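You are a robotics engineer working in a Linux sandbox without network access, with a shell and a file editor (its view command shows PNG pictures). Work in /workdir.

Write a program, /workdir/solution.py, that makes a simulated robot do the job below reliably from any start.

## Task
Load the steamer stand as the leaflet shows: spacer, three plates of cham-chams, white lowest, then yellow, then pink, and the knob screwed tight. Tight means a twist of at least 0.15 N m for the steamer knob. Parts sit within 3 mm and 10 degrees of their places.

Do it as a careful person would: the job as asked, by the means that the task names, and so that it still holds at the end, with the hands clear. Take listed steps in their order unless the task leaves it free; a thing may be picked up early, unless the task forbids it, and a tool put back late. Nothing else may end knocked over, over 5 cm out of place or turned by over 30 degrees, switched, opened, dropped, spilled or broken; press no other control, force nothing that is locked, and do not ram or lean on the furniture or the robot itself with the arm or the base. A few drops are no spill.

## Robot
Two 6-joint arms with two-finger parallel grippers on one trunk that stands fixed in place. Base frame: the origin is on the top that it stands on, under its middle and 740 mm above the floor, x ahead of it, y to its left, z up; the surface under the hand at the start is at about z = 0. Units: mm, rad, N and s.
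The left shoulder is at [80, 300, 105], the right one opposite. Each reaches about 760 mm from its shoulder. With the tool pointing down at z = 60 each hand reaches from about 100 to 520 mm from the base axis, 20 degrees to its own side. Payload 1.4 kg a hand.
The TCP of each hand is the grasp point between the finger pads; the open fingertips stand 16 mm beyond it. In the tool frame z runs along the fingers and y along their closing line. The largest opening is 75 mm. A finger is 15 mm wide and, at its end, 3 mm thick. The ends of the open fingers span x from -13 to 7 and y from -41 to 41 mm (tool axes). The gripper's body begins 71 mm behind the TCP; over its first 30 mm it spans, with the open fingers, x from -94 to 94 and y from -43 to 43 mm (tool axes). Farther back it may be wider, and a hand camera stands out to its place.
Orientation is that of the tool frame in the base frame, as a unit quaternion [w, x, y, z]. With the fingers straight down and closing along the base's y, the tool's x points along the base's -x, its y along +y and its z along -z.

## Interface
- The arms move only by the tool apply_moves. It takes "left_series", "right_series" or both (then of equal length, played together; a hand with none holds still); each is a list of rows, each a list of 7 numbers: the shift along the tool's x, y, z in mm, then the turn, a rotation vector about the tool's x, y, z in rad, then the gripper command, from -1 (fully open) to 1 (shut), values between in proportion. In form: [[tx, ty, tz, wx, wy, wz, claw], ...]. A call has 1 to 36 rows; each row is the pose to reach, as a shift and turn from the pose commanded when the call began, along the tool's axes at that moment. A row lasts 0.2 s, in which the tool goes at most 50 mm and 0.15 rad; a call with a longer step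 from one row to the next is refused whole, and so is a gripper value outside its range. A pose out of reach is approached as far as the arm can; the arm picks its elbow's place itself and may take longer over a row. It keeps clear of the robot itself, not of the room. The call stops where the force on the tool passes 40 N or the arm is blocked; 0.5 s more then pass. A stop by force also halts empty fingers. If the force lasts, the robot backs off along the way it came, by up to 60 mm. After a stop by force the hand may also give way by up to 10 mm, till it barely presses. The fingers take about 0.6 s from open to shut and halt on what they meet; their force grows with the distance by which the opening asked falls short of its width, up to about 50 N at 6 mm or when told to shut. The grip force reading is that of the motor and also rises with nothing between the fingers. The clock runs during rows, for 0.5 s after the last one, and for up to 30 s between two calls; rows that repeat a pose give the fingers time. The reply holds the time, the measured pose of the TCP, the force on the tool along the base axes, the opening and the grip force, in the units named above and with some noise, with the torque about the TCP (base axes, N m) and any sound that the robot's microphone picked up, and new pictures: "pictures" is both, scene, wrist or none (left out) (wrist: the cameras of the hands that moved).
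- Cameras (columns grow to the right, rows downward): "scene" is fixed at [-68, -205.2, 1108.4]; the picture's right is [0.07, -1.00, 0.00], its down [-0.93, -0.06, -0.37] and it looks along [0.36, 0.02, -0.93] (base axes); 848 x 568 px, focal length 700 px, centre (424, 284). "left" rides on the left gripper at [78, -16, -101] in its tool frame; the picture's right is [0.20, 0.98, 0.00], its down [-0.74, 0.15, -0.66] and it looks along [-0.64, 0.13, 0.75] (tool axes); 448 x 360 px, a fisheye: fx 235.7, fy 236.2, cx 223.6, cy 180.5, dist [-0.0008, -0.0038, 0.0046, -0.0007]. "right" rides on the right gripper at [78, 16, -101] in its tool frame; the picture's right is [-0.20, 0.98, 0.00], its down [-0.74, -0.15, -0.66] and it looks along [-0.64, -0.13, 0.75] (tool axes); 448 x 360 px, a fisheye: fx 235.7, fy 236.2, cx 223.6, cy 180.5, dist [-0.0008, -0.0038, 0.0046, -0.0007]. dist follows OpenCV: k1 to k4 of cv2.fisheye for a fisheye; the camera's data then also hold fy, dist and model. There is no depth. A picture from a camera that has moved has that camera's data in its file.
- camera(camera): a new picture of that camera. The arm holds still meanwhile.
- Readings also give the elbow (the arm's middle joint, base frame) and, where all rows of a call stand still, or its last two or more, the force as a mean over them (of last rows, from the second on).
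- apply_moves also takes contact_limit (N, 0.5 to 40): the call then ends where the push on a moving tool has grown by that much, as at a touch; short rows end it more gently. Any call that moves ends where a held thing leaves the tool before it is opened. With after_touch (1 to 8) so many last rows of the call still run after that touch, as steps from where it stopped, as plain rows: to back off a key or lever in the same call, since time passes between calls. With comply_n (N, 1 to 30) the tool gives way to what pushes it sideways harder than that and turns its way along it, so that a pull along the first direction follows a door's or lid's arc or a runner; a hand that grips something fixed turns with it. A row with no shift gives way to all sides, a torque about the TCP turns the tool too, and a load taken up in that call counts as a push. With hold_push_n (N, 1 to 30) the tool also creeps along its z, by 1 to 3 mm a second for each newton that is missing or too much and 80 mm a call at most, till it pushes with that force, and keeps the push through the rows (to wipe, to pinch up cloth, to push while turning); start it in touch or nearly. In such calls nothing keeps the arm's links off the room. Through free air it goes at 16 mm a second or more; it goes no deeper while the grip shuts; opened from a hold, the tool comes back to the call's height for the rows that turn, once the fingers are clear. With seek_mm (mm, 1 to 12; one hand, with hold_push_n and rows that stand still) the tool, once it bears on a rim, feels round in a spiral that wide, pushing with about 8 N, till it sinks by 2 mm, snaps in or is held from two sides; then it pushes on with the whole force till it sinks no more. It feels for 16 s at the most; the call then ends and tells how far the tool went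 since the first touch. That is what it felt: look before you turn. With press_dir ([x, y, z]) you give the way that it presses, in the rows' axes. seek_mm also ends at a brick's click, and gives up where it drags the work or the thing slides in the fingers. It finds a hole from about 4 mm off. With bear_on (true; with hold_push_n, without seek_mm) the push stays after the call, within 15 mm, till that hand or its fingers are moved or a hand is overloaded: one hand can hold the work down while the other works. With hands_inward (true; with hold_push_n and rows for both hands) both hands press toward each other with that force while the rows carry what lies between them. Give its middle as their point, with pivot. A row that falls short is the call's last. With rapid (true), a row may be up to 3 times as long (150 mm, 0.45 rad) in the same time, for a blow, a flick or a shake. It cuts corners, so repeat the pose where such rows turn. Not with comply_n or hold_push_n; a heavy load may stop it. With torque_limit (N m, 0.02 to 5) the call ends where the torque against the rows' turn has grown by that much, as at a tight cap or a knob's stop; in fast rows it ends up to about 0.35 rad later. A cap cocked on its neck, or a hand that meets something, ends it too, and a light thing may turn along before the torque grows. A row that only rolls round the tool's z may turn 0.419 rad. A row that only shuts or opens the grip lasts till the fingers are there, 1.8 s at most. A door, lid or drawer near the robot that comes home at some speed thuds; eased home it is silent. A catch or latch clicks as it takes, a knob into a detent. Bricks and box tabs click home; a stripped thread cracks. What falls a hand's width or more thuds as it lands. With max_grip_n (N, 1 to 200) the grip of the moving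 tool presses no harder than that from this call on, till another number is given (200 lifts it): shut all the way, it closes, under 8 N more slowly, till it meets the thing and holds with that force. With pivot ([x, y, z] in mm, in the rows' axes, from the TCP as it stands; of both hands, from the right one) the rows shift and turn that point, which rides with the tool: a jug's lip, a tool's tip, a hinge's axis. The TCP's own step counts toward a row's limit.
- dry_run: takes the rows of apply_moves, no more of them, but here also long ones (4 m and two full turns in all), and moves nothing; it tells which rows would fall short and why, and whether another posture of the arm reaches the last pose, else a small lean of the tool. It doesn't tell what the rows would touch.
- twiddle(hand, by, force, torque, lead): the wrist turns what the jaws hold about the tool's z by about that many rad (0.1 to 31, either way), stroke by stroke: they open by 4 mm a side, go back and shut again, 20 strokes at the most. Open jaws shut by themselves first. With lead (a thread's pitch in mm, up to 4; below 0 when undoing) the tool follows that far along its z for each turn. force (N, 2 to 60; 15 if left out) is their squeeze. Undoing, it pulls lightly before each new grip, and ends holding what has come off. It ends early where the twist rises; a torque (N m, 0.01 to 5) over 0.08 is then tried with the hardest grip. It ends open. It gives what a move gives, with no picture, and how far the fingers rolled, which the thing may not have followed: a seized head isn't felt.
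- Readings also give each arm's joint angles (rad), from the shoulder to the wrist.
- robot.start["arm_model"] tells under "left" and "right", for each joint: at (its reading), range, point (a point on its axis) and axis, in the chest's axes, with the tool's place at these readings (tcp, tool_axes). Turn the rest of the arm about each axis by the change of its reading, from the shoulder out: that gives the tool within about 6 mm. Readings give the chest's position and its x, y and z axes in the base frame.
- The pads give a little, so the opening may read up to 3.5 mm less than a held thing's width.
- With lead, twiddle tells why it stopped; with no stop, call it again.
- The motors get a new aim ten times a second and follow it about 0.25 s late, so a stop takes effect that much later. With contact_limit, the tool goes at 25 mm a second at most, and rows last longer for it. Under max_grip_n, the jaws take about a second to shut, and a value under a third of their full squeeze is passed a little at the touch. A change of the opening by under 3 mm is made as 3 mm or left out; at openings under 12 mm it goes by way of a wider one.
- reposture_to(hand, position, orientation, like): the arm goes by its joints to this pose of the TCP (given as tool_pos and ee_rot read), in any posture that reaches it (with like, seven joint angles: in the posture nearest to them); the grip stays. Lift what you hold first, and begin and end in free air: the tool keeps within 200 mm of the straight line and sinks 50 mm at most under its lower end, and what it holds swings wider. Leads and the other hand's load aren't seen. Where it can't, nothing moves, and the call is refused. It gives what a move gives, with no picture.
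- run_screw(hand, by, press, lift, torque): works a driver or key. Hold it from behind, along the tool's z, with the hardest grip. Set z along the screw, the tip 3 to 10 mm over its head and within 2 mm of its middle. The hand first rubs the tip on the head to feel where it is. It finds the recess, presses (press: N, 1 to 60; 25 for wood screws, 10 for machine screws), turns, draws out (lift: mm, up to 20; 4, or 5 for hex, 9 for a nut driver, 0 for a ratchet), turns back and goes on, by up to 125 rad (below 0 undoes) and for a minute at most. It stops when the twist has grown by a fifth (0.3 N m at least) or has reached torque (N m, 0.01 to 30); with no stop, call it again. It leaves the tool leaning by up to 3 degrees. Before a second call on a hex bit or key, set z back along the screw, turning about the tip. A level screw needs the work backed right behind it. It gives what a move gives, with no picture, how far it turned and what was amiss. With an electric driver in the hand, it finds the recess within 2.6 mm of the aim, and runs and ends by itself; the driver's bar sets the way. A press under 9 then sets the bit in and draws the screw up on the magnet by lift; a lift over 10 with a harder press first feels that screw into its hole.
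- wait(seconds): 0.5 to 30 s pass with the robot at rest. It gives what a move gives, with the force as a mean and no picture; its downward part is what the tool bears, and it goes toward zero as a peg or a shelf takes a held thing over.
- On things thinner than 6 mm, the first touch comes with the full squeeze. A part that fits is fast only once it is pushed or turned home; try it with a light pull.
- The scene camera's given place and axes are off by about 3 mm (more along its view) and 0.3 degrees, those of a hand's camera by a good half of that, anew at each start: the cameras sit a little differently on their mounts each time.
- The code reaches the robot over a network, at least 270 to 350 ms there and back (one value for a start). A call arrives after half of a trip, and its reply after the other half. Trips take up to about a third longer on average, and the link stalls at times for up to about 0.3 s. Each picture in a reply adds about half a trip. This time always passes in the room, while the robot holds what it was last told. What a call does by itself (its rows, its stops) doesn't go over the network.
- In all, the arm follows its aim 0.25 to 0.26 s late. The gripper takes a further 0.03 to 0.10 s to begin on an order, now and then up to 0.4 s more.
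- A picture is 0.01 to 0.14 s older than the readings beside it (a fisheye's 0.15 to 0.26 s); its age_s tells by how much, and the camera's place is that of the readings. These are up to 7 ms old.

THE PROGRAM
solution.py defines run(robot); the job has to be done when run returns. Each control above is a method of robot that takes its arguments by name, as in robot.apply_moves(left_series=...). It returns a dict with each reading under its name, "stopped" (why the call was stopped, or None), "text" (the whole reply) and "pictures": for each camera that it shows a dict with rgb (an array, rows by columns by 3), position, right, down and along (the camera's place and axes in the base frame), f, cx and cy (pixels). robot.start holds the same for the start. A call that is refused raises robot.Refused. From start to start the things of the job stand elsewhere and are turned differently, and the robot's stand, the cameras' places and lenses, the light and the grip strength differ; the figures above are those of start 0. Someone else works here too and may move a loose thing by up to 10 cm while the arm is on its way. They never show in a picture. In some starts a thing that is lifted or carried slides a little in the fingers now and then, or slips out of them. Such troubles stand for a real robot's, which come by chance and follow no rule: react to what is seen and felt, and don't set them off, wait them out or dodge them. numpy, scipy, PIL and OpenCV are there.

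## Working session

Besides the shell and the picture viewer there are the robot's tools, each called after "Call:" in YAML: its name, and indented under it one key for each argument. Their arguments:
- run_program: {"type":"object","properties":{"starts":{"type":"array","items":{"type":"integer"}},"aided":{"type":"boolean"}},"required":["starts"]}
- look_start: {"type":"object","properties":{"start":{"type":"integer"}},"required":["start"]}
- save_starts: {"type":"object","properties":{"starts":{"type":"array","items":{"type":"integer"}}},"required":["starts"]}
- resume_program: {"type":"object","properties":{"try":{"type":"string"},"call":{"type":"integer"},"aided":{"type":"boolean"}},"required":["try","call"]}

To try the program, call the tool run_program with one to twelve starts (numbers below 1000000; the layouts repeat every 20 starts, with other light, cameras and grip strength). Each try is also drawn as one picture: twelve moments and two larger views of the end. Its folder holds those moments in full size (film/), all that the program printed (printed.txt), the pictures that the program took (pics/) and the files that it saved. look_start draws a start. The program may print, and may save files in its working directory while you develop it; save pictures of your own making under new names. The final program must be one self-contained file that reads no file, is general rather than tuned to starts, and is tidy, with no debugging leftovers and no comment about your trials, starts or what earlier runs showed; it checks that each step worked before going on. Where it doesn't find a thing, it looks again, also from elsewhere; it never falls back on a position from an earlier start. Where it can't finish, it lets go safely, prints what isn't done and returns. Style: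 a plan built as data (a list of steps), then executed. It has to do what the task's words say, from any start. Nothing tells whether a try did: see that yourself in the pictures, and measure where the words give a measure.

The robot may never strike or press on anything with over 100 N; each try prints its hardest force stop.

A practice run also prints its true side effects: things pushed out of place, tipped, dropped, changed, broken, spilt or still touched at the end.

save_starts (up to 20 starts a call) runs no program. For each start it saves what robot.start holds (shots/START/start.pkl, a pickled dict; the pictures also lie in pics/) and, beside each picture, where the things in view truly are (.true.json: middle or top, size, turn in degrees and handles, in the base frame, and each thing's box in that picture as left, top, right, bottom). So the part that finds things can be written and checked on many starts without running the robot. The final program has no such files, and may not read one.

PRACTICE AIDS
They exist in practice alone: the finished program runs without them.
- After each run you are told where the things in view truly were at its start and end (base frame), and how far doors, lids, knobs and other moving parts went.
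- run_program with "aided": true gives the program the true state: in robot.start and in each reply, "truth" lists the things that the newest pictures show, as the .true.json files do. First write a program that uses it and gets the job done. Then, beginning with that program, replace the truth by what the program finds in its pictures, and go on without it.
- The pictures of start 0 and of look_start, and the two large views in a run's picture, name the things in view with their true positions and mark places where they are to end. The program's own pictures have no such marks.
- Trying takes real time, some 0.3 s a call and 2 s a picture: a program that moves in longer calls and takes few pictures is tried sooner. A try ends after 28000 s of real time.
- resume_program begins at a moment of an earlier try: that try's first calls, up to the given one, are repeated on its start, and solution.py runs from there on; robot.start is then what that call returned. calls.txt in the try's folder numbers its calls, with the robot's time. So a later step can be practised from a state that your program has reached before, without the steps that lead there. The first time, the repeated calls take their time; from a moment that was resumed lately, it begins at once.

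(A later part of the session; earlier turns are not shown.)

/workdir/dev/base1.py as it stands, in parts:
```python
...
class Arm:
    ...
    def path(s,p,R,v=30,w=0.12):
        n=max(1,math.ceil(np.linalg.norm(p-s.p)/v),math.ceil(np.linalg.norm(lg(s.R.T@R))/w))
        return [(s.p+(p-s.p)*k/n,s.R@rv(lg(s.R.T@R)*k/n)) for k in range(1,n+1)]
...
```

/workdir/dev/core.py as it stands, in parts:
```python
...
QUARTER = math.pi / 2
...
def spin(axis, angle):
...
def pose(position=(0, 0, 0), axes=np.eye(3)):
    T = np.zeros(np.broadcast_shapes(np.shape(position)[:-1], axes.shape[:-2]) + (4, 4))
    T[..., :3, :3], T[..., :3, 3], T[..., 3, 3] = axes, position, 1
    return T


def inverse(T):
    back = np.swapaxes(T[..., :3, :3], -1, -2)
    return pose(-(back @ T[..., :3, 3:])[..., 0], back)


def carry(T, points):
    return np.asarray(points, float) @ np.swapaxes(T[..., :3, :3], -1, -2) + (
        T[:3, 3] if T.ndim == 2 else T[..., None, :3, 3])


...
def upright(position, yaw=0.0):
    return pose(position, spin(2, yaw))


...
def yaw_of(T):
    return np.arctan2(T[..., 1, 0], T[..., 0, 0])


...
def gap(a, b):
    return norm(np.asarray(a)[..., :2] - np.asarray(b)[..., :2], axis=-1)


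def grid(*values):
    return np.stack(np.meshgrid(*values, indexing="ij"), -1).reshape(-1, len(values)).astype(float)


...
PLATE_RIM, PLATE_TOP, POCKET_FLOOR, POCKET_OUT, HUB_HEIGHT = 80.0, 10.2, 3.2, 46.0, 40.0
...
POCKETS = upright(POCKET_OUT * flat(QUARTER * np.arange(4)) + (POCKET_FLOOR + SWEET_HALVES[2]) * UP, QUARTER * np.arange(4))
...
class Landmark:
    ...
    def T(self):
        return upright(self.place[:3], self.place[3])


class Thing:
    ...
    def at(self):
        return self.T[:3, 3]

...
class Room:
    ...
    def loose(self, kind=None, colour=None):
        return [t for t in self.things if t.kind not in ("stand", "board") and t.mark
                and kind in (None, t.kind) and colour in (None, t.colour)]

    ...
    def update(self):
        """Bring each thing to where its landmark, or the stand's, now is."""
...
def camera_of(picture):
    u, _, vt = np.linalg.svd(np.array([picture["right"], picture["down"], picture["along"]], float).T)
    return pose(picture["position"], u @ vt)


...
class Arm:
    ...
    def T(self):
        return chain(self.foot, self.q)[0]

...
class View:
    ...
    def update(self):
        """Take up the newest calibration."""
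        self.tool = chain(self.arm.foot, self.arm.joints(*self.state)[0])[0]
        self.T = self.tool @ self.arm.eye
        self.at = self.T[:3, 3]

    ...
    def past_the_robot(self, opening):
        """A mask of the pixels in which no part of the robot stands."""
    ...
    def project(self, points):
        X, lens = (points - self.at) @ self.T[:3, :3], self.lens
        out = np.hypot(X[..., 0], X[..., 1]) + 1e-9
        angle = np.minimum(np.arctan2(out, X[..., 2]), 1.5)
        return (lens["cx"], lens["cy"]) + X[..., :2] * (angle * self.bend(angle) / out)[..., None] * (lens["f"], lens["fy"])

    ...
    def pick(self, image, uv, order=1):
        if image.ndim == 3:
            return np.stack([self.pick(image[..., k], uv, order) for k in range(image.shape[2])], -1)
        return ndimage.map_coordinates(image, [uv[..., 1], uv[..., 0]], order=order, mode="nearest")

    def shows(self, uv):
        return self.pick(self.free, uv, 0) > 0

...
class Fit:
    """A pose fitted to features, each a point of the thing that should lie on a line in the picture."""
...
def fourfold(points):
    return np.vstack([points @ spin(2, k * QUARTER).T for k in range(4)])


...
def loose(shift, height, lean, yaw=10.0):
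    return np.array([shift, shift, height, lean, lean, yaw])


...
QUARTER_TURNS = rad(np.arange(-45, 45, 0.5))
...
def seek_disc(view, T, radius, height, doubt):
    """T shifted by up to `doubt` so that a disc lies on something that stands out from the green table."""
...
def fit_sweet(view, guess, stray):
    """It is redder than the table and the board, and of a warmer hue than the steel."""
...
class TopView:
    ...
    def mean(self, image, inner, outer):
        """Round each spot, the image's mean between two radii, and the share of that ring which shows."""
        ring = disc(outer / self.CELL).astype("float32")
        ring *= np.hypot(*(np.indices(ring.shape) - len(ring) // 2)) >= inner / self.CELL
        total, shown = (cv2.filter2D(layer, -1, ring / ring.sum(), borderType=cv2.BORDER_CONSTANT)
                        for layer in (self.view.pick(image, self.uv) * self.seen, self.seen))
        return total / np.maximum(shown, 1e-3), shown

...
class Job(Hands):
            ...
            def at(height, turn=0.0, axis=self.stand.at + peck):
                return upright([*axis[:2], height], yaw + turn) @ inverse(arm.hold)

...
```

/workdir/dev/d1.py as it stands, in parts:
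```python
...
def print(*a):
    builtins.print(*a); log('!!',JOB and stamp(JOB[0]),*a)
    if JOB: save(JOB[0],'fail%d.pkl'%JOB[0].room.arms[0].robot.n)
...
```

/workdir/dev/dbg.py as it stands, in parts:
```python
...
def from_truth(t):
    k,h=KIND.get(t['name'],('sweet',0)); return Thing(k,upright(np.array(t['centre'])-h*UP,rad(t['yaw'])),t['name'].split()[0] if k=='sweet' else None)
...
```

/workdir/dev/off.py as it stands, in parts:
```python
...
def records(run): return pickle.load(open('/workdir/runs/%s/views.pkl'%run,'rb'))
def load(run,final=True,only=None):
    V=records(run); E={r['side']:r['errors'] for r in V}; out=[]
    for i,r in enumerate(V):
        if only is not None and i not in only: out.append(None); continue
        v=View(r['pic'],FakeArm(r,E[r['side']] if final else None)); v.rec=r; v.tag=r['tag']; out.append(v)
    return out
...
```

```bash
cd /workdir/dev; python3 - <<'E'
import cv2,glob,numpy as np
ims=[]
fs=sorted(glob.glob('/workdir/runs/069_start141/pics/*_left.png'),key=lambda f:int(f.split('/')[-1].split('_')[0]))
print([f.split('/')[-1] for f in fs[-28:]])
for f in [fs[-23],fs[-3],fs[-2],fs[-1]]:
    im=cv2.imread(f)[::-1,::-1]; im=(255*(im/255.)**.7).astype('uint8'); im=cv2.resize(im[20:320,60:390],None,fx=2.4,fy=2.4,interpolation=cv2.INTER_CUBIC); cv2.putText(im,f.split('/')[-1],(5,20),0,.7,(0,255,255),2); ims.append(im)
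cv2.imwrite('/workdir/dev/v/a.png',np.vstack([np.hstack(ims[i:i+2]) for i in range(0,4,2)]))
E
cat ../runs/069_start141/pics/876_left.json; sed -n 1,80p src/d_view.py
```

```text
['681_left.png', '683_left.png', '685_left.png', '687_left.png', '701_left.png', '703_left.png', '711_left.png', '717_left.png', '726_left.png', '732_left.png', '740_left.png', '747_left.png', '755_left.png', '764_left.png', '772_left.png', '780_left.png', '789_left.png', '796_left.png', '804_left.png', '812_left.png', '819_left.png', '828_left.png', '836_left.png', '844_left.png', '852_left.png', '861_left.png', '869_left.png', '876_left.png']
{"position": [288.1, 145.5, 200.6], "right": [-0.8063, 0.5565, -0.2002], "down": [-0.1459, 0.1409, 0.9792], "along": [0.5732, 0.8188, -0.0325], "f": 235.7, "cx": 223.6, "cy": 180.5, "fy": 236.2, "dist": [-0.0008, -0.0038, 0.0046, -0.0007], "model": "fisheye", "age_s": 0.164}

# ---------------------------------------------------------------- pictures

FINGER = np.array([(8, -1, 17), (-8, -1, 17), (8, 4, 17), (9, 7, -5), (9, 30, -50), (9, 0, -55),
                   (-90, 1, -48), (-90, 30, -48)], float)


def blur(image, sigma):
    return cv2.GaussianBlur(image, (0, 0), sigma)


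@functools.lru_cache(maxsize=2)
def layers_of(view):
    """The images in which features are sought. They are large, so only those of the latest pictures are kept."""
    rgb = view.lens["rgb"].astype("float32")
    soft, smooth, bright = blur(rgb, 0.6), np.log(blur(rgb, 1.0) + 6), np.log(rgb.mean(2) + 8)
    logs = np.log(soft + 10)
    green = smooth[..., 1] - np.maximum(smooth[..., 0], (smooth[..., 0] + smooth[..., 2]) / 2)
    greens = green[(view.free > 0) & (green > 0.22)]
    return {"soft": soft, "logs": logs, "green": green, "tints": np.dstack([logs[..., 1], 2 * green]),
            "table": np.clip((green - 0.42 * (np.median(greens) if greens.size else 0.4)) / 0.1 + 0.5, 0, 1),
            "warm": np.where(soft[..., 0] < 248, logs @ np.float32([3, -1, -2]), -1.2),
            "specks": blur(bright, 1.8) - blur(bright, 0.8), "rough": np.hypot(*np.gradient(blur(bright, 0.8)))}


def layer(name):
    return property(lambda view: layers_of(view.whole)[name])


class View:
    """A picture from a hand's camera, and where it was taken from."""

    soft, logs, green, tints = map(layer, ("soft", "logs", "green", "tints"))
    table, warm, specks, rough = map(layer, ("table", "warm", "specks", "rough"))

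    def __init__(self, picture, arm):
        self.lens, self.arm, self.state, self.whole, self.seen = picture, arm, arm.state, self, {}
        self.update()
        self.free = self.past_the_robot(arm.opening)

    def update(self):
        """Take up the newest calibration."""
        self.tool = chain(self.arm.foot, self.arm.joints(*self.state)[0])[0]
        self.T = self.tool @ self.arm.eye
        self.at = self.T[:3, 3]

    def place(self, thing):
        """Where this picture showed the thing; None if it didn't."""
        return self.T @ self.seen[thing] if thing in self.seen else None

    def past_the_robot(self, opening):
        """A mask of the pixels in which no part of the robot stands."""
        rows, columns = np.indices(self.lens["rgb"].shape[:2])
        free = (np.hypot(columns - self.lens["cx"], rows - self.lens["cy"]) < 245).astype("uint8")
        parts = [(FINGER + (0, opening / 2, 0)) * (1, sign, 1) for sign in (1, -1)]
        parts.append(grid((-90, 9), (-opening / 2 - 32, opening / 2 + 32), (-46, -140)))
        share = np.linspace(0, 1, 8)[:, None, None, None]
        for part in parts:
            self.hide(free, carry(self.tool, (part[:, None] * share + part * (1 - share)).reshape(-1, 3)))
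        for foot in (*FOOT.values(), np.zeros(3)):
            self.hide(free, turned((42, 0), (42, 70), (42, 140)) + foot * (1, 1, 0))
        return cv2.erode(free, np.ones((5, 5), "uint8"), borderValue=0)

    def hide(self, mask, points):
        ahead = unit(points - self.at) @ self.T[:3, 2] > 0.1
        if ahead.sum() > 2:
            cv2.fillConvexPoly(mask, cv2.convexHull(np.round(self.project(points[ahead])).astype("int32")), 0)

    def without(self, things, before=None):
        """The same view with the things masked out, or only those parts that may hide the point `before`."""
        view = copy.copy(self)
        view.free = self.free.copy()
        for part in (part for thing in things for part in thing.parts()):
            middle = part.mean(0)
            if before is None or part[:, 2].min() > before[2] or (
                    part[:, 2].max() > before[2] and gap(middle, self.at) < gap(before, self.at)):
                self.hide(view.free, part + 1.5 * unit(part - middle))
        return view
```

View /workdir/dev/v/a.png

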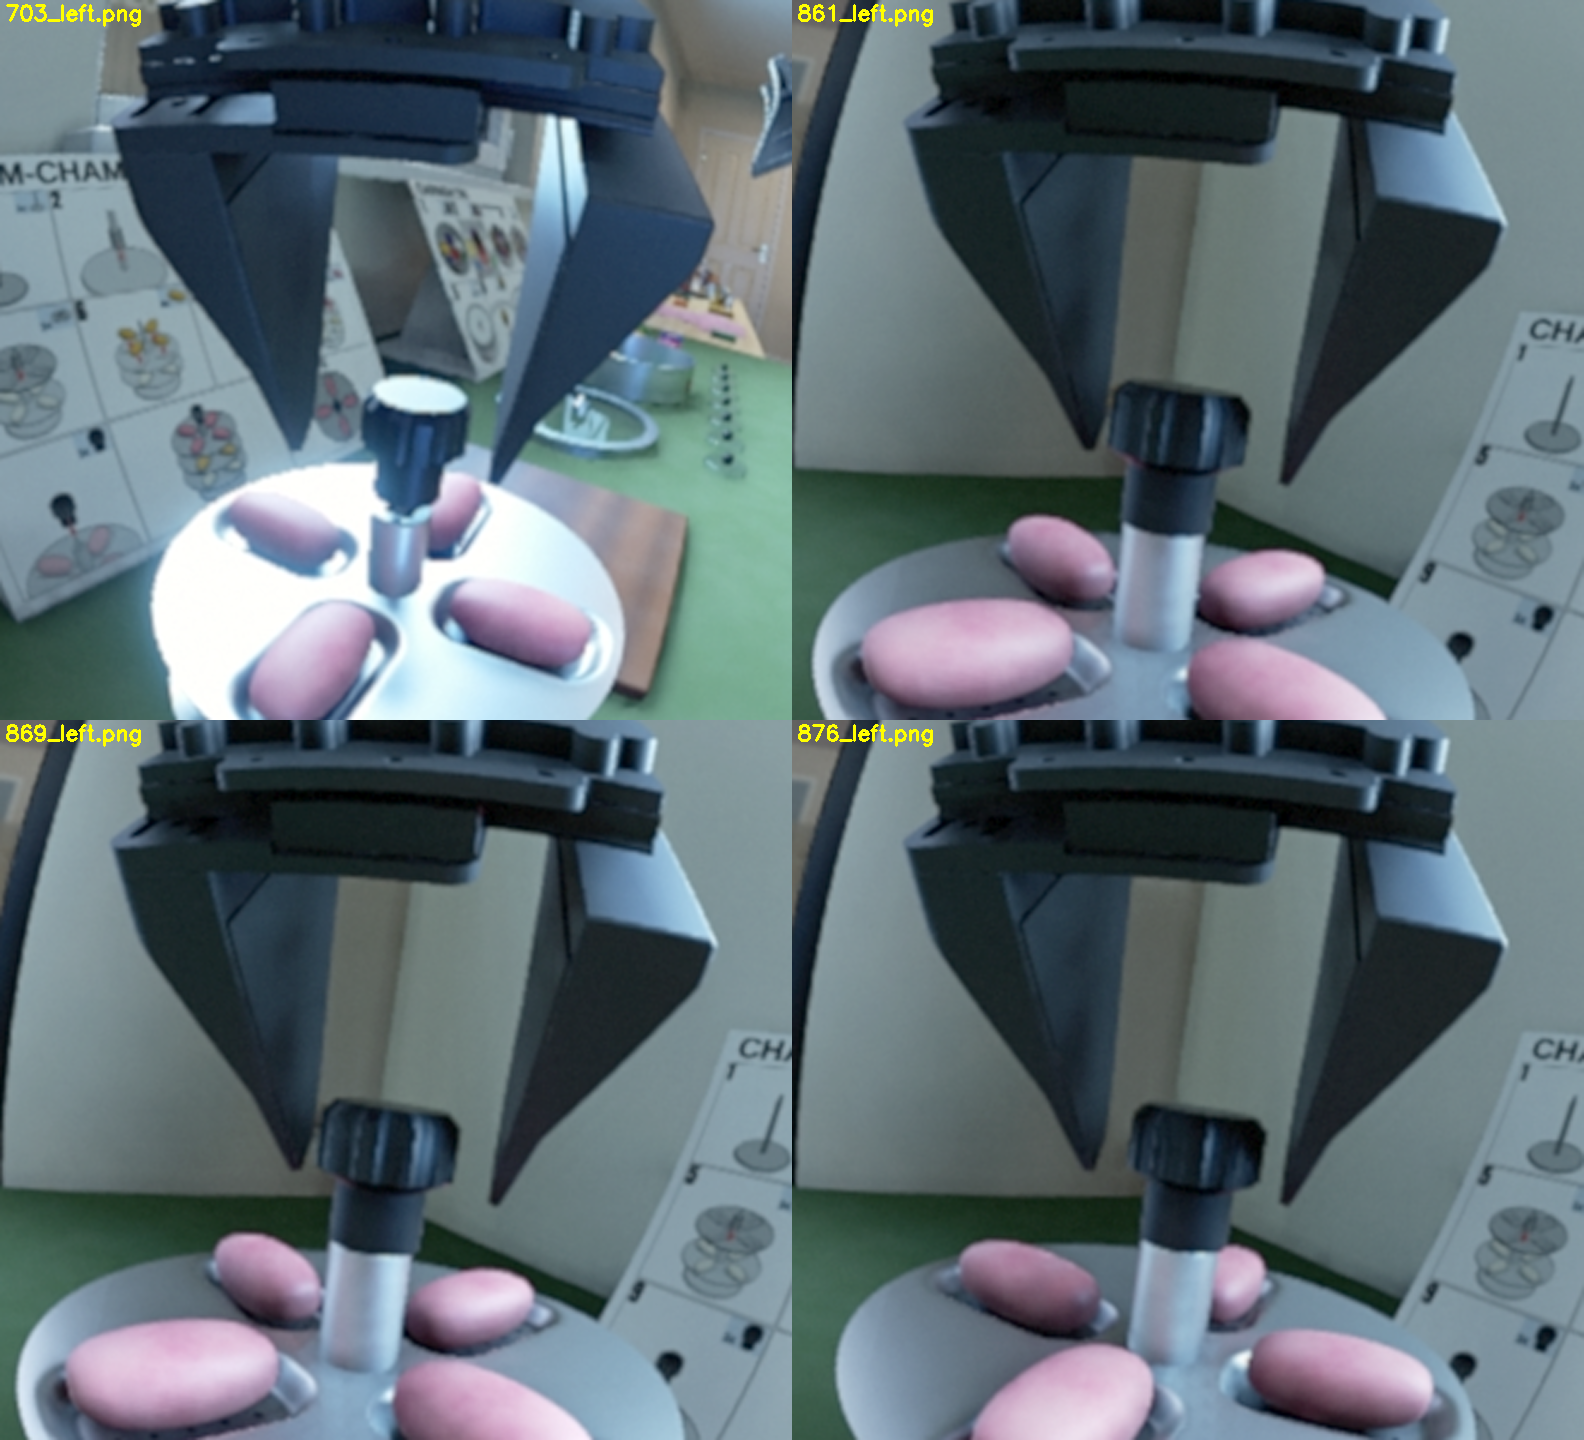

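```bash
cd /workdir/dev; sed -n 1,112p src/e_parts.py; grep -n "def camera_of" -A4 src/*.py; grep -n "def loose" -A4 src/*.py; grep -n "class Fit" -A45 src/d_view.py
```

```text
# ---------------------------------------------------------------- each kind of thing in a picture

DOTS = fourfold(grid(45.85 + 7.98 * np.arange(-2, 3), (-4.5, 4.5), [POCKET_FLOOR]))
WALLS = fourfold(grid((44, 50, 56, 62), (-16.5, -13.5, -10.5, 10.5, 13.5, 16.5), [7]))
BASE_FACE = (58.1, 8.0)
QUARTER_TURNS = rad(np.arange(-45, 45, 0.5))


def square(half, height, count, share):
    """Points along the middle `share` of a square's sides, and the way out from each."""
    return (fourfold(grid([half], np.linspace(-half, half, count) * share, [height])),
            fourfold(np.tile([1.0, 0, 0], (count, 1))))


def seek_disc(view, T, radius, height, doubt):
    """T shifted by up to `doubt` so that a disc lies on something that stands out from the green table."""
    steps = np.arange(-doubt, doubt + 1, 3)
    shifts = grid(steps, steps, np.arange(-2, 3) * doubt / 5)
    X, outward = circle(radius, height, 60)
    X, outward = carry(T, X), outward @ T[:3, :3].T
    normal = view.across(X, np.cross(T[:3, 2], outward), outward)[1]
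    uv = view.project(X + shifts[:, None])
    seen = view.shows(uv)
    step = np.clip(view.pick(view.green, uv + 2.5 * normal) - view.pick(view.green, uv - 2.5 * normal), -0.15, 0.15)
    return shifted(T, shifts[((step * seen).sum(1) / (seen.sum(1) + 10)).argmax()])


def disc_edge(view, T, radius, height, width):
    image, least = (view.logs[..., 2], 0.03) if width > 3 else (view.soft[..., 2], 2)
    return level_edge(view, T, circle(radius, height, 120), image, width, -1, least, 1)


def bore_edge(view, T, height, width):
    return level_edge(view, T, square(BORE_HALF, height, 5, 0.6), view.soft[..., 1], width, 1, 6)


def plate_rim(view, T, width):
    return {"rim": disc_edge(view, T, PLATE_RIM, PLATE_TOP, max(width, 2.5))}


def plate_features(view, T, width):
    found, depth = view.spots(view.project(carry(T, DOTS)), min(width, 2))
    keep = depth > 0.008
    dots = np.repeat(DOTS[keep], 2, 0), np.tile(np.eye(2), (keep.sum(), 1)), np.repeat(found[keep], 2, 0), 0
    return plate_rim(view, T, width) | {"dots": dots}


def plate_turned(view, T):
    """T turned so that the pockets' walls fall on edges and the steam holes on specks, and how well the walls show."""
    turns = T @ upright((0, 0, 0), QUARTER_TURNS)
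    uv = view.project(carry(turns, WALLS))
    walls = (view.pick(view.rough, uv) * view.shows(uv)).sum(1) / (view.shows(uv).sum(1) + 1) + 0.01
    contrast = walls / np.roll(walls, len(walls) // 2)
    uv = view.project(carry(turns, DOTS))[:, None] + grid(*[range(-3, 4)] * 2)[:, None]
    holes = (np.clip(view.pick(view.specks, uv), -0.05, 0.04) * view.shows(uv)).mean(2).max(1)
    best = (holes + 0.03 * walls / walls.max()).argmax()
    return turns[best], contrast[best]


def fit_plate(view, guess, stray):
    """The fit tells the plate's turn only where its pockets show, and exactly only where its steam holes do.
    A wide search may end on the rim of a plate below, so a narrow one is made as well."""
    sought = seek_disc(view, guess, PLATE_RIM, PLATE_TOP, stray[0]) if stray[0] > 5 else guess
    rim = max((Fit(T, plate_rim, view, widths, guess, np.r_[stray[:5], 0.01])
               for T, widths in ((sought, (9, 5, 2.5)), (guess, (4, 2.5, 2.5)))), key=lambda fit: fit.score)
    if rim.met["rim"] < 30:
        return None
    rim.T, contrast = plate_turned(view, rim.T)
    fit = Fit(rim.T, plate_features, view, (2, 1.5, 1.25), guess, np.r_[stray[:5], 1])
    uv = view.project(carry(fit.T, DOTS))
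    depth = (view.pick(view.specks, uv) * view.shows(uv)).sum() / (view.shows(uv).sum() + 1)
    if fit.met["rim"] < 30 or fit.met["dots"] < 16 or depth < 0.035:
        fit = rim.turn_within(0.08 if contrast > 1.8 else 10)
    fit.plain = (contrast > 2.3 and fit.met["rim"] >= 85) or (depth > 0.05 and fit.met["rim"] >= 50)
    return fit


def rod_line(view, T, width):
    """Features for the rod's axis above the spacer: where three of its edges show best, however it is turned."""
    side = np.cross(T[:3, 2], unit((view.at - T[:3, 3]) * (1, 1, 0)))
    share, offsets = np.linspace(0, 1, 36), np.arange(-width - 7, width + 7.01, 0.125)
    X = np.interp(share, (0, 1), (SPACER_SEAT + SPACER_HEIGHT + 9, ROD_TOP - 3))[:, None] * UP
    uv = view.project(carry(T, X)[:, None] + offsets[:, None] * side)
    seen = view.shows(uv).all(1)
    strip = ndimage.uniform_filter1d(view.pick(view.logs, uv), 3, axis=0)
    slope = norm(np.gradient(ndimage.gaussian_filter1d(strip, 2, axis=1), axis=1), axis=2) * 8
    slope = np.sqrt(slope + 0.01) * seen[:, None]
    ends = grid(*[np.arange(-width, width + 0.01, 0.25)] * 2)
    shifts = ends[:, :1] * (1 - share) + ends[:, 1:] * share
    index = np.round((shifts + width) * 8).astype(int)
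    profile = sum(row[start[:, None] + np.arange(113)] for row, start in zip(slope, index.T)) / len(X)
    corners = np.round(56 + 44 * np.sin(QUARTER_TURNS[::4, None] + (-QUARTER, 0, QUARTER))).astype(int)
    apart = np.minimum(np.abs(corners[:, 1:2] - corners[:, ::2]).min(1) / 16, 1)
    left, middle, right = np.moveaxis(profile[:, corners], -1, 0)
    best = (left + right + 0.7 * apart * (middle - np.median(profile[:, 32:81], axis=1)[:, None])).max(1).argmax()
    keep = np.flatnonzero(seen & (seen.mean() > 0.5) & (np.abs(ends[best]).max() < width))[::3]
    uv, normal = view.across(carry(T, X[keep]) + shifts[best, keep, None] * side, T[:3, 2], side)
    return X[keep], normal, uv, 0


def stand_base(view, T, width):
    return {"rim": disc_edge(view, T, *BASE_FACE, width)}


def stand_features(view, T, width):
    return stand_base(view, T, 2.5) | {"rod": rod_line(view, T, width)}


def fit_stand(view, guess, stray):
    """The stand without plates."""
src/c_arm.py:21:def camera_of(picture):
src/c_arm.py-22-    u, _, vt = np.linalg.svd(np.array([picture["right"], picture["down"], picture["along"]], float).T)
src/c_arm.py-23-    return pose(picture["position"], u @ vt)
src/c_arm.py-24-
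src/c_arm.py-25-
src/b_room.py:156:    def loose(self, kind=None, colour=None):
src/b_room.py-157-        return [t for t in self.things if t.kind not in ("stand", "board") and t.mark
src/b_room.py-158-                and kind in (None, t.kind) and colour in (None, t.colour)]
src/b_room.py-159-
src/b_room.py-160-    def stacked(self, kind, colour=None):
--
src/d_view.py:201:def loose(shift, height, lean, yaw=10.0):
src/d_view.py-202-    return np.array([shift, shift, height, lean, lean, yaw])
src/d_view.py-203-
src/d_view.py-204-
src/d_view.py-205-def outline(view, T, cloud, count):
146:class Fit:
147-    """A pose fitted to features, each a point of the thing that should lie on a line in the picture."""
148-
149-    def __init__(self, T, features, view, widths, guess, stray, swell=0.3, noise=0.5):
150-        """features(view, T, width) gives named groups of (points, normals, pixels, 1 on an outline else 0).
151-        The fit starts at T. `stray` is how far the guess may be off, `swell` how far outlines may (px)."""
152-        firmness, swell = np.diag(np.r_[stray, swell]**-2.0), 0.0
153-        for width in widths:
154-            groups = features(view, T, width)
155-            X, normal, uv = (np.concatenate([group[k] for group in groups.values()]) for k in range(3))
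156-            names = np.concatenate([[name] * len(group[0]) for name, group in groups.items()])
157-            outer = np.concatenate([[group[3]] * len(group[0]) for group in groups.values()])
158-            for _ in range(4):
159-                near = nudged(T, np.eye(7, 6, -1) * 1e-4)
160-                misses = ((view.project(carry(near, X)) - uv) * normal).sum(-1)
161-                miss, J = misses[0] + swell * outer, np.c_[(misses[1:] - misses[0]).T * 1e4, outer]
162-                weight = 1 / (1 + (miss / max(0.5, width / 4))**2) / noise**2
163-                spread = np.linalg.inv(J.T @ (weight[:, None] * J) + firmness)
164-                step = -spread @ (J.T @ (weight * miss) + firmness @ np.r_[off_guess(T, guess), swell])
165-                T, swell = nudged(T, step[:6]), swell + step[6]
166-        self.T, self.at, self.spread, self.plain = T, T[:3, 3], spread[:6, :6], False
167-        self.score = np.exp(-2 * miss**2).sum() - swell**2 * firmness[6, 6]
168-        self.met = {name: int((np.abs(miss[np.flatnonzero(names.astype(str) == name)]) < 0.8).sum()) for name in groups}
169-
170-    def turn_within(self, angle):
171-        self.spread[5, 5] = angle**2
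172-        return self
173-
174-
175-def off_guess(T, guess):
176-    """The shift and lean of T from the guess; its turn about its own axis is left to the features."""
177-    return np.r_[T[:3, 3] - guess[:3, 3], np.cross(guess[:3, 2], T[:3, 2])]
178-
179-
180-def fourfold(points):
181-    return np.vstack([points @ spin(2, k * QUARTER).T for k in range(4)])
182-
183-
184-def level_edge(view, T, shape, image, width, sign, least, outline=0):
185-    """Features on an edge that runs level in the thing's own frame."""
186-    X, outward = shape
187-    uv, normal = view.across(carry(T, X), np.cross(UP, outward) @ T[:3, :3].T, outward @ T[:3, :3].T)
188-    found, strength = view.edges(image, uv, normal, width, sign)
189-    keep = strength > least
190-    return X[keep], normal[keep], found[keep], outline
191-
```

```bash
cd /workdir/dev; sed -n 1,200p src/f_find.py
```

```text
# ---------------------------------------------------------------- finding things and keeping track of them

COLOURS = ("white", "yellow", "pink")
WANTED = {("stand", None): 1, ("plate", None): 3, ("spacer", None): 1, ("knob", None): 1} | {
    ("sweet", colour): 4 for colour in COLOURS}
DISCS = {"plate": (PLATE_RIM, PLATE_TOP), "stand": BASE_FACE}


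def disc(radius):
    n = int(radius)
    return (np.hypot(*np.mgrid[-n:n + 1, -n:n + 1]) <= radius).astype("uint8")


class TopView:
    """A picture redrawn on a level at some height."""

    CELL = 3.0

    def __init__(self, view, height):
        steps = np.arange(-450, 451, self.CELL)
        self.view, self.spots = view, grid(steps, steps, [height]).reshape(len(steps), -1, 3) + view.at * (1, 1, 0)
        self.uv, seen = view.overhead(self.spots, 28)
        self.seen = seen.astype("float32")

    def mean(self, image, inner, outer):
        """Round each spot, the image's mean between two radii, and the share of that ring which shows."""
        ring = disc(outer / self.CELL).astype("float32")
        ring *= np.hypot(*(np.indices(ring.shape) - len(ring) // 2)) >= inner / self.CELL
        total, shown = (cv2.filter2D(layer, -1, ring / ring.sum(), borderType=cv2.BORDER_CONSTANT)
                        for layer in (self.view.pick(image, self.uv) * self.seen, self.seen))
        return total / np.maximum(shown, 1e-3), shown

    def blobs(self, image, inner, ring, shown, least):
        """Spots round which the image is higher within `inner` than on the ring, the plainest first."""
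        (within, shown_within), (around, shown_around) = self.mean(image, 0, inner), self.mean(image, *ring)
        score = (within - around) * (shown_within > shown) * (shown_around > 0.7 * shown)
        peaks = (score > least) & (score == ndimage.maximum_filter(score, int(2 * ring[0] / self.CELL)))
        return self.spots[peaks][np.argsort(-score[peaks])]


def likely_spots(view, kind):
    """Where the picture may show a thing of that kind."""
    if kind in DISCS:
        radius = DISCS[kind][0]
        return TopView(view, 9).blobs(1 - view.table, radius - 7, (radius + 8, radius + 18), 0.55, 0.55)[:4]
    if kind == "sweet":
        return TopView(view, 14).blobs(view.logs[..., 0], 9, (26, 34), 0.8, 0.2)[:20]
    return TopView(view, 14).blobs(1 - view.table, 7, (30, 38), 0.8, 0.35)[:10]


def odd_spots(view):
    """Where something small stands out, also on the board or right beside something else."""
    rgb = view.lens["rgb"]
    odd = np.minimum(norm(view.logs - np.log(cv2.medianBlur(rgb, 61) + 10.0), axis=2), 1).astype("float32")
    return TopView(view, 16).blobs(odd, 7, (20, 30), 0.8, 0.2)[:12]


def fit_lying(view, thing, doubt):
    """A resting cham-cham, tried in each way that it can lie; the picture votes on them."""
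    if thing.plate:
        return fit_on_plate(view, thing.T, loose(doubt, 2, 0.2, 0.3), thing.plate.T)
    if thing.askew:
        return fit_sweet(view, thing.T, loose(doubt, 2, 0.3, 0.3))
    T, fits = thing.T, {}
    for k in np.argsort(-thing.votes, kind="stable")[:1 if thing.votes.max() - np.sort(thing.votes)[-2] > 40 else 4]:
        middle = view.on_level(view.project(T[:3, 3]), thing.bed + ROLL_HEIGHTS[k])
        guess = pose(middle, spin(2, yaw_of(T)) @ spin(0, ROLLS[k]))
        if fit := fit_sweet(view, guess, loose(2, 1, 0.02, 0.2) if fits else loose(doubt, 1, 0.02, 0.3)):
            fits[k], T = fit, fit.T
    if not fits:
        return None
    best = max(fits.values(), key=lambda fit: fit.score)
    if best.score > 28 and thing.votes.max() - np.sort(thing.votes)[-2] <= 40:
        thing.votes += [max(fits[k].score - best.score, -20) if k in fits else -20 for k in range(len(ROLLS))]
    best.T = upright(best.at, yaw_of(best.T))
    return best


class Eyes:
    """Keeps the room up to date with what the hands' cameras show."""

    def __init__(self, room):
        self.room, self.calibration = room, Calibration(room.arms)
        self.practice = dict.fromkeys(room.arms, 0)
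        self.sought, self.hunches, self.gone, self.anywhere = list(DISCS), [], [], False

    def doubt(self, arm):
        """How far from its known place a thing may show in this arm's pictures."""
        return 7 + 40 / (1 + self.practice[arm])**1.5

    def missing(self):
        return [wanted for wanted, count in WANTED.items()
                if len(self.room.all(*wanted)) < count and wanted[0] in self.sought]

    def expects(self, view, point, kind, colour=None):
        """Whether such a thing is missing, or a cham-cham that the picture didn't show may have been moved there."""
        return any(kind == wanted[0] and colour in (None, wanted[1]) for wanted in self.missing()) or (
            kind == "sweet" and self.anywhere and norm(view.at - point) < 330
            and any(gap(thing.at, point) < 120 and thing not in view.seen for thing in self.room.loose(kind, colour)))

    def forget(self, thing):
        """It will be sought again, first round where it was."""
        if thing in self.room.things:
            self.room.things.remove(thing)
            self.gone.append(thing)
            if self.anywhere and thing.part in PIECES:
                self.hunches = [Thing(thing.part, thing.T)]

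    def look(self, arm):
        view = arm.look()
        self.follow(view, self.room.things)
        self.discover(view)
        if self.anywhere and any(kind == "sweet" for kind, _ in self.missing()):
            self.discover_on_plates(view)
        self.push_wall(view)
        return view

    def refresh(self, view):
        self.calibration.solve()
        view.update()
        self.room.update()

    def sightings_of(self, mark):
        return [sighting for sighting in self.calibration.sightings if sighting.mark is mark]

    def follow(self, view, things):
        """Measure anew those of the things that the picture should show, and forget any that has gone."""
        top = self.room.top
        for thing in [t for t in things if t is top or (t.mark and not (top and t.kind == "stand"))]:
            far, large = norm(view.at - thing.at), thing.kind in DISCS
            known = len(self.sightings_of(thing.mark))
            if far > (300 if thing is top else 460 if large else 380 if known < 6 else 230):
                continue
            points = thing.parts()[0]
            clear = view.without([t for t in self.room.things if t is not thing], points.mean(0))
            uv, shown = clear.overhead(points, 18)
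            if shown.mean() < (0.4 if large else 0.7):
                continue
            if fit := self.measure(clear, thing, self.doubt(view.arm) + (15 if large else 4) * (known == 1)):
                self.record(view, thing, fit)
            elif thing.mark and far < 330 and shown.mean() > 0.85 and not (self.anywhere and thing.kind == "stand"):
                if view.pick(view.table, uv.mean(0) + 0.7 * (uv - uv.mean(0))).mean() > (0.3 if large else 0.9):
                    self.forget(thing)
        self.refresh(view)
        if top in view.seen:
            self.follow_in_pockets(view)

    def follow_in_pockets(self, view):
        """Measure the cham-chams in the top plate against that plate."""
        room, frame = self.room, view.place(self.room.top) @ inverse(self.room.top.seat)
        for thing in [thing for thing in room.stacked("sweet") if thing.at[2] > room.top.at[2]]:
            guess, clear = frame @ thing.seat, view.without([t for t in room.things if t is not thing], thing.at)
            if norm(view.at - thing.at) < 280 and clear.overhead(carry(guess, CLOUDS["sweet"]), 30)[1].mean() > 0.7:
                if fit := fit_on_plate(clear, guess, loose(4, 0.4, 0.03, 0.2), view.place(room.top)):
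                    thing.seats.append(inverse(frame) @ fit.T)
                    x, y, turn = np.median([[*seat[:2, 3], wrap(yaw_of(seat) - yaw_of(thing.seat))] for seat in thing.seats[-5:]], 0)
                    room.stack(thing, upright((x, y, thing.seat[2, 3]), yaw_of(thing.seat) + turn))

    @staticmethod
    def measure(view, thing, doubt):
        if thing.kind == "sweet":
            return fit_lying(view, thing, doubt)
        stray = loose(doubt, doubt, doubt / 400 + 0.02 * thing.stacked) if thing.kind in DISCS else loose(doubt, 1, 0.02)
        return FITS[thing.kind](view, thing.T, stray)

    def record(self, view, thing, fit):
        """Pass a sighting on to the calibration. Of a small thing only the direction counts."""
        owner, height, spread, T = thing, 0.0, fit.spread.copy(), fit.T
        far, sight = norm(fit.at - view.at), unit(fit.at - view.at)
        off = norm(np.cross(fit.at - thing.at, sight))
        moved = off > 4 + far / 80
        if thing.stacked:
            owner, height = self.room.one("stand"), thing.seat[2, 3]
            if abs(fit.at[2] - height) > 2 + self.doubt(view.arm) / 4:
                return
            turn = wrap(yaw_of(T) - yaw_of(thing.T), QUARTER)
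            turn *= abs(turn) > 2 * math.sqrt(spread[5, 5])
            T, moved = T @ upright((0, 0, 0), yaw_of(thing.T) + turn - yaw_of(T)), off > 1 + far / 250 or abs(turn) > rad(1)
            spread = np.diag(np.r_[spread.diagonal()[:3] + (0.1, 0.1, 0.3), 1, 1, min(spread[5, 5], 1) + rad(0.3)**2])
        elif thing.kind not in DISCS:
            spread = np.diag([*[(0.4 + far / 300)**2] * 3, 9, 9, spread[5, 5] + (far / 5000)**2])
            spread[:3, :3] += 900 * np.outer(sight, sight)
        if moved and self.doubt(view.arm) < 10 and len(self.sightings_of(owner.mark)) > (not thing.stacked):
            owner.mark = Landmark(T if thing.stacked else pose(fit.at, owner.T[:3, :3]), owner.mark.height, owner.mark.doubt)
        if thing.kind == "sweet" and not thing.plate:
            thing.hues.append(hue_of(view, T))
            thing.colour = colour_of(thing.hues)
        view.seen[thing] = inverse(view.T) @ T
        thing.plain_sights += fit.plain
        self.calibration.add(view, owner.mark, T, spread, height, math.pi if thing.kind == "sweet" else QUARTER)
        self.practice[view.arm] += thing.kind in DISCS

    def discover(self, view):
        """Look for what is missing or has been moved. What isn't plain enough is kept as a hunch."""
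        room, doubt, missing = self.room, self.doubt(view.arm), {kind for kind, _ in self.missing()}
        for kind in ("plate", "stand", "sweet", "spacer", "knob"):
            if kind not in missing and not (kind == "sweet" and self.anywhere):
                continue
```

```bash
cd /workdir/dev; cat > t141.py <<'E'
exec(open('off.py').read())
import glob,os
def pk(T):
    P=[t for t in T if 'plate' in t['name'] and t['centre'][2]>40 and t.get('tilt',0)<5 and min(abs(t['centre'][2]-z) for z in(55,95,135))<2]; out={}
    for p in P:
        F=inverse(from_truth(p).T)
        for t in T:
            if 'cham' in t['name'] and gap(t['centre'],p['centre'])<70 and abs(t['centre'][2]-p['centre'][2]+7)<4:
                X=F@from_truth(t).T; k=gap(POCKETS[:,:3,3],X[:3,3]).argmin(); D=inverse(POCKETS[k])@X; out[t['name'][0]+str(k)]=(D[:2,3],(spin(2,k*QUARTER)@D[:3,3])[:2])
    return out
S={k:[] for k in('laid','knob0','pre','end')}
for b in sys.argv[1:]:
  for d in sorted(glob.glob('../runs/%s_*'%b)):
    run=os.path.basename(d)
    try: R=records(run)
    except Exception: continue
    W=[r for r in R if 'watch' in r['tag']]
    if len(W)<8 or not W[0]['truth']: continue
    first={}
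    for r in R:
        if 'look_back' in r['tag'] and 'fill' in r['tag']:
            first.update(pk(r['truth']))
    m=lambda rs:(lambda A:{k:np.mean([a[k] for a in A if k in a],0) for k in set().union(*A)})([pk(r['truth']) for r in rs])
    st={'laid':{k:np.array(v) for k,v in first.items()},'knob0':m(W[:2]),'pre':m(W[-6:-1]),'end':m(W[-1:])}
    print(run)
    for n,v in st.items():
        print('  %-6s'%n,' '.join('%s:%4.1f,%4.1f'%(k,*v[k][1]) if k in v else ' '*12 for k in [c+str(i) for c in 'wyp' for i in range(4)])); S[n]+=[x[0] for x in v.values()]
for n,v in S.items(): v=np.array(v); print(n,len(v),'mean',v.mean(0),'ms',(v**2).mean(0))
E
python3 t141.py 068
```

```text
068_start124
  laid   w0: 1.0,-0.2 w1: 0.2, 1.0 w2:-0.0, 0.2 w3:-0.2, 1.0 y0: 1.0, 0.0 y1:-1.0, 0.0 y2: 1.0, 1.0 y3: 0.0,-0.0 p0: 0.0, 0.6              p2:-1.0, 0.4 p3:-0.4,-1.0
  knob0  w0: 1.0,-0.1 w1: 0.6, 1.0 w2:-0.0, 0.6 w3:-0.1, 1.0 y0: 1.0, 0.1 y1:-1.1, 0.0 y2: 1.0, 0.9 y3: 0.6,-0.0 p0: 0.0, 0.2              p2:-1.0,-0.7 p3:-0.3,-1.0
  pre    w0: 1.0,-0.8 w1: 0.8,-0.0 w2: 0.0, 0.8 w3: 0.2,-0.0 y0: 1.0, 1.2 y1:-1.2, 0.0 y2: 1.0, 0.4 y3: 1.2,-0.0 p0: 0.0, 0.0              p2:-1.0,-1.0 p3: 0.0,-1.0
  end    w0: 1.8,-0.3 w1: 1.5, 0.2 w2: 0.4, 0.7 w3: 0.7, 0.2 y0: 2.6, 0.3 y1:-0.7,-0.2 y2: 1.8, 0.5 y3: 1.3,-0.6 p0:-0.4, 0.1              p2:-0.4,-0.7 p3:-0.9,-1.6
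068_start22
  laid   w0: 1.1,-0.5 w1: 0.6, 0.1 w2:-0.1, 0.6 w3: 0.4,-0.0 y0: 0.1,-0.6 y1:-0.4,-1.0 y2:-1.0,-0.5 y3:-0.6,-0.1 p0:-1.0, 0.4              p2:-1.1, 1.5 p3:-1.6,-0.1
  knob0  w0: 1.1,-0.5 w1: 0.6, 0.1 w2:-0.1, 0.6 w3: 0.4,-0.0 y0: 0.1,-0.6 y1:-0.4,-1.0 y2:-1.0,-1.5 y3: 0.4,-0.0 p0:-0.5, 0.4              p2:-0.1, 0.6 p3:-0.6,-0.1
  pre    w0: 0.9,-1.5 w1: 0.6,-0.7 w2:-0.8,-0.5 w3: 0.5,-1.0 y0: 1.0, 0.5 y1: 0.6, 0.1 y2:-0.0,-0.4 y3: 0.4, 0.8 p0:-1.9,-0.7              p2:-1.0,-0.5 p3:-1.1,-1.1
  end    w0: 0.7,-1.2 w1: 0.4,-1.3 w2:-0.2,-0.9 w3: 0.2,-0.9 y0: 0.1,-0.5 y1:-0.3,-0.5 y2:-0.2,-0.9 y3:-0.5,-0.1 p0:-1.3,-0.4              p2:-1.5, 0.6 p3:-1.2,-0.7
068_start29
  laid   w0: 0.7, 0.1 w1: 1.0,-0.1 w2: 0.3, 0.1 w3:-0.9,-0.9 y0:-0.1,-0.2 y1:-0.7,-0.3 y2: 0.1, 0.2 y3:-1.0,-1.1 p0:-0.1, 0.6 p1: 0.2, 1.1              p3: 1.3, 1.3
  knob0  w0: 0.7, 0.1 w1: 1.0,-0.1 w2: 0.3, 0.1 w3: 0.1,-0.7 y0:-0.2, 0.2 y1:-0.7,-0.3 y2: 0.1, 0.2 y3:-0.5,-1.0 p0:-0.1, 0.2 p1: 0.6, 1.1              p3: 1.4, 1.4
  pre    w0: 1.2, 0.9 w1: 1.2, 0.4 w2: 0.7, 0.3 w3:-0.2,-0.3 y0:-0.1,-0.2 y1:-0.8,-0.0 y2:-0.2,-0.6 y3:-0.1,-1.3 p0: 0.1,-0.2 p1: 0.4, 0.3              p3: 1.7, 0.9
  end    w0: 0.4, 1.5 w1: 0.7, 0.9 w2:-0.2,-0.1 w3: 0.1,-0.2 y0: 0.2, 0.1 y1:-0.1, 0.2 y2: 0.4,-0.9 y3:-0.0,-1.6 p0:-0.5,-0.5 p1:-0.1, 0.2              p3: 1.7, 1.0
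068_start39
  laid   w0:-1.0,-1.0 w1: 1.0, 1.0 w2:-0.0,-0.0 w3: 0.0, 1.0 y0: 0.0,-0.2 y1:-0.8,-1.0 y2:-1.0, 0.2 y3: 0.8, 0.0 p0:-1.0, 0.6 p1:-0.6, 0.0 p2:-1.0, 0.4             
  knob0  w0:-1.0,-0.4 w1: 0.9, 1.0 w2:-0.0,-0.1 w3: 0.1, 1.0 y0: 0.0,-0.6 y1:-0.9,-1.0 y2:-1.0,-0.4 y3: 0.9,-1.0 p0:-1.0, 0.3 p1:-0.3, 0.0 p2:-1.0, 0.7             
  pre    w0:-0.8,-0.8 w1: 0.0, 1.0 w2:-0.8,-0.2 w3:-0.6, 1.0 y0: 0.8,-0.0 y1:-0.4,-0.4 y2:-0.2,-0.2 y3: 1.0,-0.0 p0: 0.0, 0.2 p1: 0.0, 0.0 p2: 0.0, 0.8             
  end    w0:-0.5,-0.5 w1: 0.7, 0.9 w2:-0.2,-0.1 w3: 0.3, 1.2 y0: 0.9,-0.7 y1:-0.9,-0.4 y2:-1.0,-0.7 y3: 1.5,-0.4 p0: 0.2, 0.1 p1: 0.5,-0.5 p2:-0.2,-0.1             
068_start59
  laid   w0: 0.2,-0.0 w1: 1.0, 0.1 w2: 0.9, 0.9 w3: 1.1, 0.7 y0: 0.1,-0.2 y1: 0.1,-0.9 y2: 1.0, 2.1 y3: 0.8,-0.2 p0:-0.8, 0.9 p1:-0.7, 1.2 p2:-0.0, 1.2             
  knob0  w0: 0.1,-0.5 w1: 0.5,-0.4 w2: 0.9, 0.4 w3: 1.0, 0.2 y0: 0.1,-1.0 y1:-0.1,-0.8 y2: 1.1, 2.9 y3:-0.0,-0.2 p0:-0.8, 0.5 p1:-0.9, 0.2 p2:-0.0, 1.6             
  pre    w0: 0.1,-0.4 w1: 0.3,-0.9 w2: 0.9, 0.3 w3: 1.6,-0.2 y0: 0.1,-0.4 y1:-0.6, 0.2 y2: 0.5, 2.3 y3: 0.7, 0.6 p0:-1.3, 0.3 p1:-1.6, 0.6 p2:-0.0, 1.2             
  end    w0: 0.1,-0.7 w1:-0.2,-0.3 w2: 0.8,-1.0 w3: 1.5,-0.0 y0: 0.1,-0.7 y1:-0.2,-0.3 y2: 0.3, 2.1 y3: 0.6,-0.5 p0:-0.8, 1.0 p1:-1.1, 1.4 p2: 0.3, 2.1             
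068_start79
  laid   w0: 0.5, 1.6 w1: 0.4, 0.1 w2: 0.7,-0.8 w3: 0.6,-0.3 y0:-0.9,-0.2 y1:-1.8,-0.4 y2:-0.3,-0.6 y3:-1.1, 1.1 p0:-0.6, 0.0 p1:-0.0,-0.6 p2:-0.3, 0.2             
  knob0  w0: 0.4, 1.9 w1: 0.1,-0.0 w2: 0.8,-1.1 w3: 0.9,-0.2 y0:-0.9, 0.2 y1:-1.2,-0.7 y2:-0.3,-1.0 y3:-0.8, 0.6 p0:-0.8,-0.1 p1:-0.2, 0.3 p2:-0.3,-0.2             
  pre    w0: 0.5, 2.2 w1:-0.2, 0.3 w2: 0.4,-1.2 w3: 1.0,-0.4 y0:-0.8,-0.7 y1:-1.3,-0.6 y2:-0.3,-0.8 y3:-0.7, 0.6 p0:-0.8,-0.7 p1:-0.6,-0.1 p2:-0.7,-0.1             
  end    w0:-0.7, 1.4 w1:-0.7,-0.0 w2: 0.0,-0.7 w3: 0.0,-0.7 y0:-1.5,-0.7 y1:-1.4,-0.7 y2:-0.7, 0.0 y3:-1.4, 0.7 p0:-0.7,-0.6 p1:-0.8,-0.8 p2:-0.7,-0.8             
laid 66 mean [ 0.   -0.08] ms [0.52 0.6 ]
knob0 66 mean [-0.01  0.02] ms [0.46 0.62]
pre 66 mean [0.06 0.1 ] ms [0.49 0.72]
end 66 mean [0.07 0.08] ms [0.69 0.76]
```

```bash
cd /workdir/dev; cat > t142.py <<'E'
exec(open('off.py').read())
import glob,json,os
class PicView(View):
    def __init__(s,f,opening=46):
        L=json.load(open(f[:-3]+'json')); L['rgb']=cv2.imread(f)[...,::-1].copy(); s.lens=L; s.whole=s; s.seen={}
        s.T=camera_of(L); s.at=s.T[:3,3]; side='left' if 'left' in f else 'right'; sg=1 if side=='left' else -1
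        u,_,vt=np.linalg.svd(np.array([[.2*sg,.98,0],[-.74,.15*sg,-.66],[-.64,.13*sg,.75]]).T)
        s.tool=s.T@inverse(pose((78,-16*sg,-101),u@vt)); s.free=s.past_the_robot(opening)
def measure(f,mid):
    v=PicView(f); best=None
    g=upright([*mid,115.]); T=seek_disc(v,g,PLATE_RIM,PLATE_TOP,15)
    rim=Fit(T,plate_rim,v,(9,5,2.5,2.5),T,np.r_[10,10,10,.08,.08,.01])
    k=Fit
    yaw=None; spines=fourfold(grid(POCKET_OUT+np.arange(-16,17,4),(-8,-4,0,4,8),[POCKETS[0,2,3]]))
    turns=rim.T@upright((0,0,0),QUARTER_TURNS); uv=v.project(carry(turns,spines))
    pink=(np.clip(v.pick(v.logs,uv)@(1,-1,0),.03,.25)*v.shows(uv)).sum(1)/(v.shows(uv).sum(1)+1)
    P=rim.T@upright((0,0,0),np.angle(pink@np.exp(4j*QUARTER_TURNS))/4); out=[]
    for Q in POCKETS:
        fit=fit_sweet(v,P@Q,loose(4,.3,.03,.2))
        out.append('%s n%d'%((inverse(P)@fit.T)[:2,3].round(1)-Q[:2,3].round(1),fit.met['outline']) if fit else '-')
    print(os.path.basename(f),'rim',rim.met['rim'],rim.at.round(1),np.degrees(rim.T[:2,2]).round(1),'y%.0f'%np.degrees(yaw_of(P)),*out)
if __name__=='__main__':
    fs=sorted(glob.glob('/workdir/runs/%s/pics/*[tt].png'%sys.argv[1]),key=lambda f:int(f.split('/')[-1].split('_')[0]))
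    for i in eval(sys.argv[3]): measure(fs[i],eval(sys.argv[2]))
E
python3 t142.py 069_start141 "(356,259)" "[-28,-27,-26,-25,-24,-23,-22,-21,-15,-10,-5,-3,-2,-1]"
```

```text
681_left.png rim 3 [343.6 267.5 113.1] [-1.5  0.1] y-19 - - - -
683_left.png rim 90 [362.2 256.6 118.5] [-1.7  0.4] y6 [-0.5  1. ] n30 [0.2 1.2] n40 [0.8 0.1] n42 [ 0.3 -0.2] n29
685_left.png rim 85 [367.3 252.3 120.8] [-3.  2.] y5 [-1.2  0.8] n24 [0.3 1.4] n36 [ 0.9 -0.2] n42 [ 0.4 -0.8] n46
687_left.png rim 85 [364.6 253.3 122.4] [-2.2  1.9] y7 [ 1.  -0.5] n35 [0.6 1.1] n47 [1.5 0.7] n16 [-0.6 -0.4] n38
701_left.png rim 99 [365.6 254.6 121.7] [-2.3  1.4] y6 [1.2 0.2] n29 [0.  1.2] n44 [0.7 0.1] n43 [ 0.7 -0.6] n41
703_left.png rim 104 [360.7 261.1 115.9] [-1.  -0.2] y4 [-0.5  2.2] n30 [-0.8  0.8] n42 [ 0.6 -0.7] n31 [ 1.5 -0.4] n25
711_left.png rim 49 [366.1 262.1 114.1] [-4.8  0.4] y5 [13.8  1.9] n28 - [2.4 2.1] n32 -
717_left.png rim 45 [366.  261.2 115.5] [-5.7  1.3] y4 [10.9 -2.6] n35 - [2.5 0.4] n31 -
764_left.png rim 46 [365.9 262.9 110.8] [-3.5 -0.7] y5 - - [5.1 4.9] n30 -
804_left.png rim 44 [366.  263.6 111. ] [-3.8 -0.5] y5 - - [5.2 4.9] n33 -
844_left.png rim 51 [366.1 259.  117.7] [-6.   1.9] y4 [ 6.5 -0.9] n39 [4.1 1.7] n36 - [ 9.5 -3.4] n29
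861_left.png rim 50 [366.1 260.2 115.1] [-5.1  0.8] y5 [13.7  2.4] n34 [7.4 5.9] n29 - -
869_left.png rim 40 [365.3 260.4 113. ] [-3.7 -0.5] y6 - - - -
876_left.png rim 87 [371.3 250.5 123.4] [-3.7  0.9] y32 - [0.9 0.2] n43 [ 2.5 -0.6] n45 [4.3 1.3] n38
```

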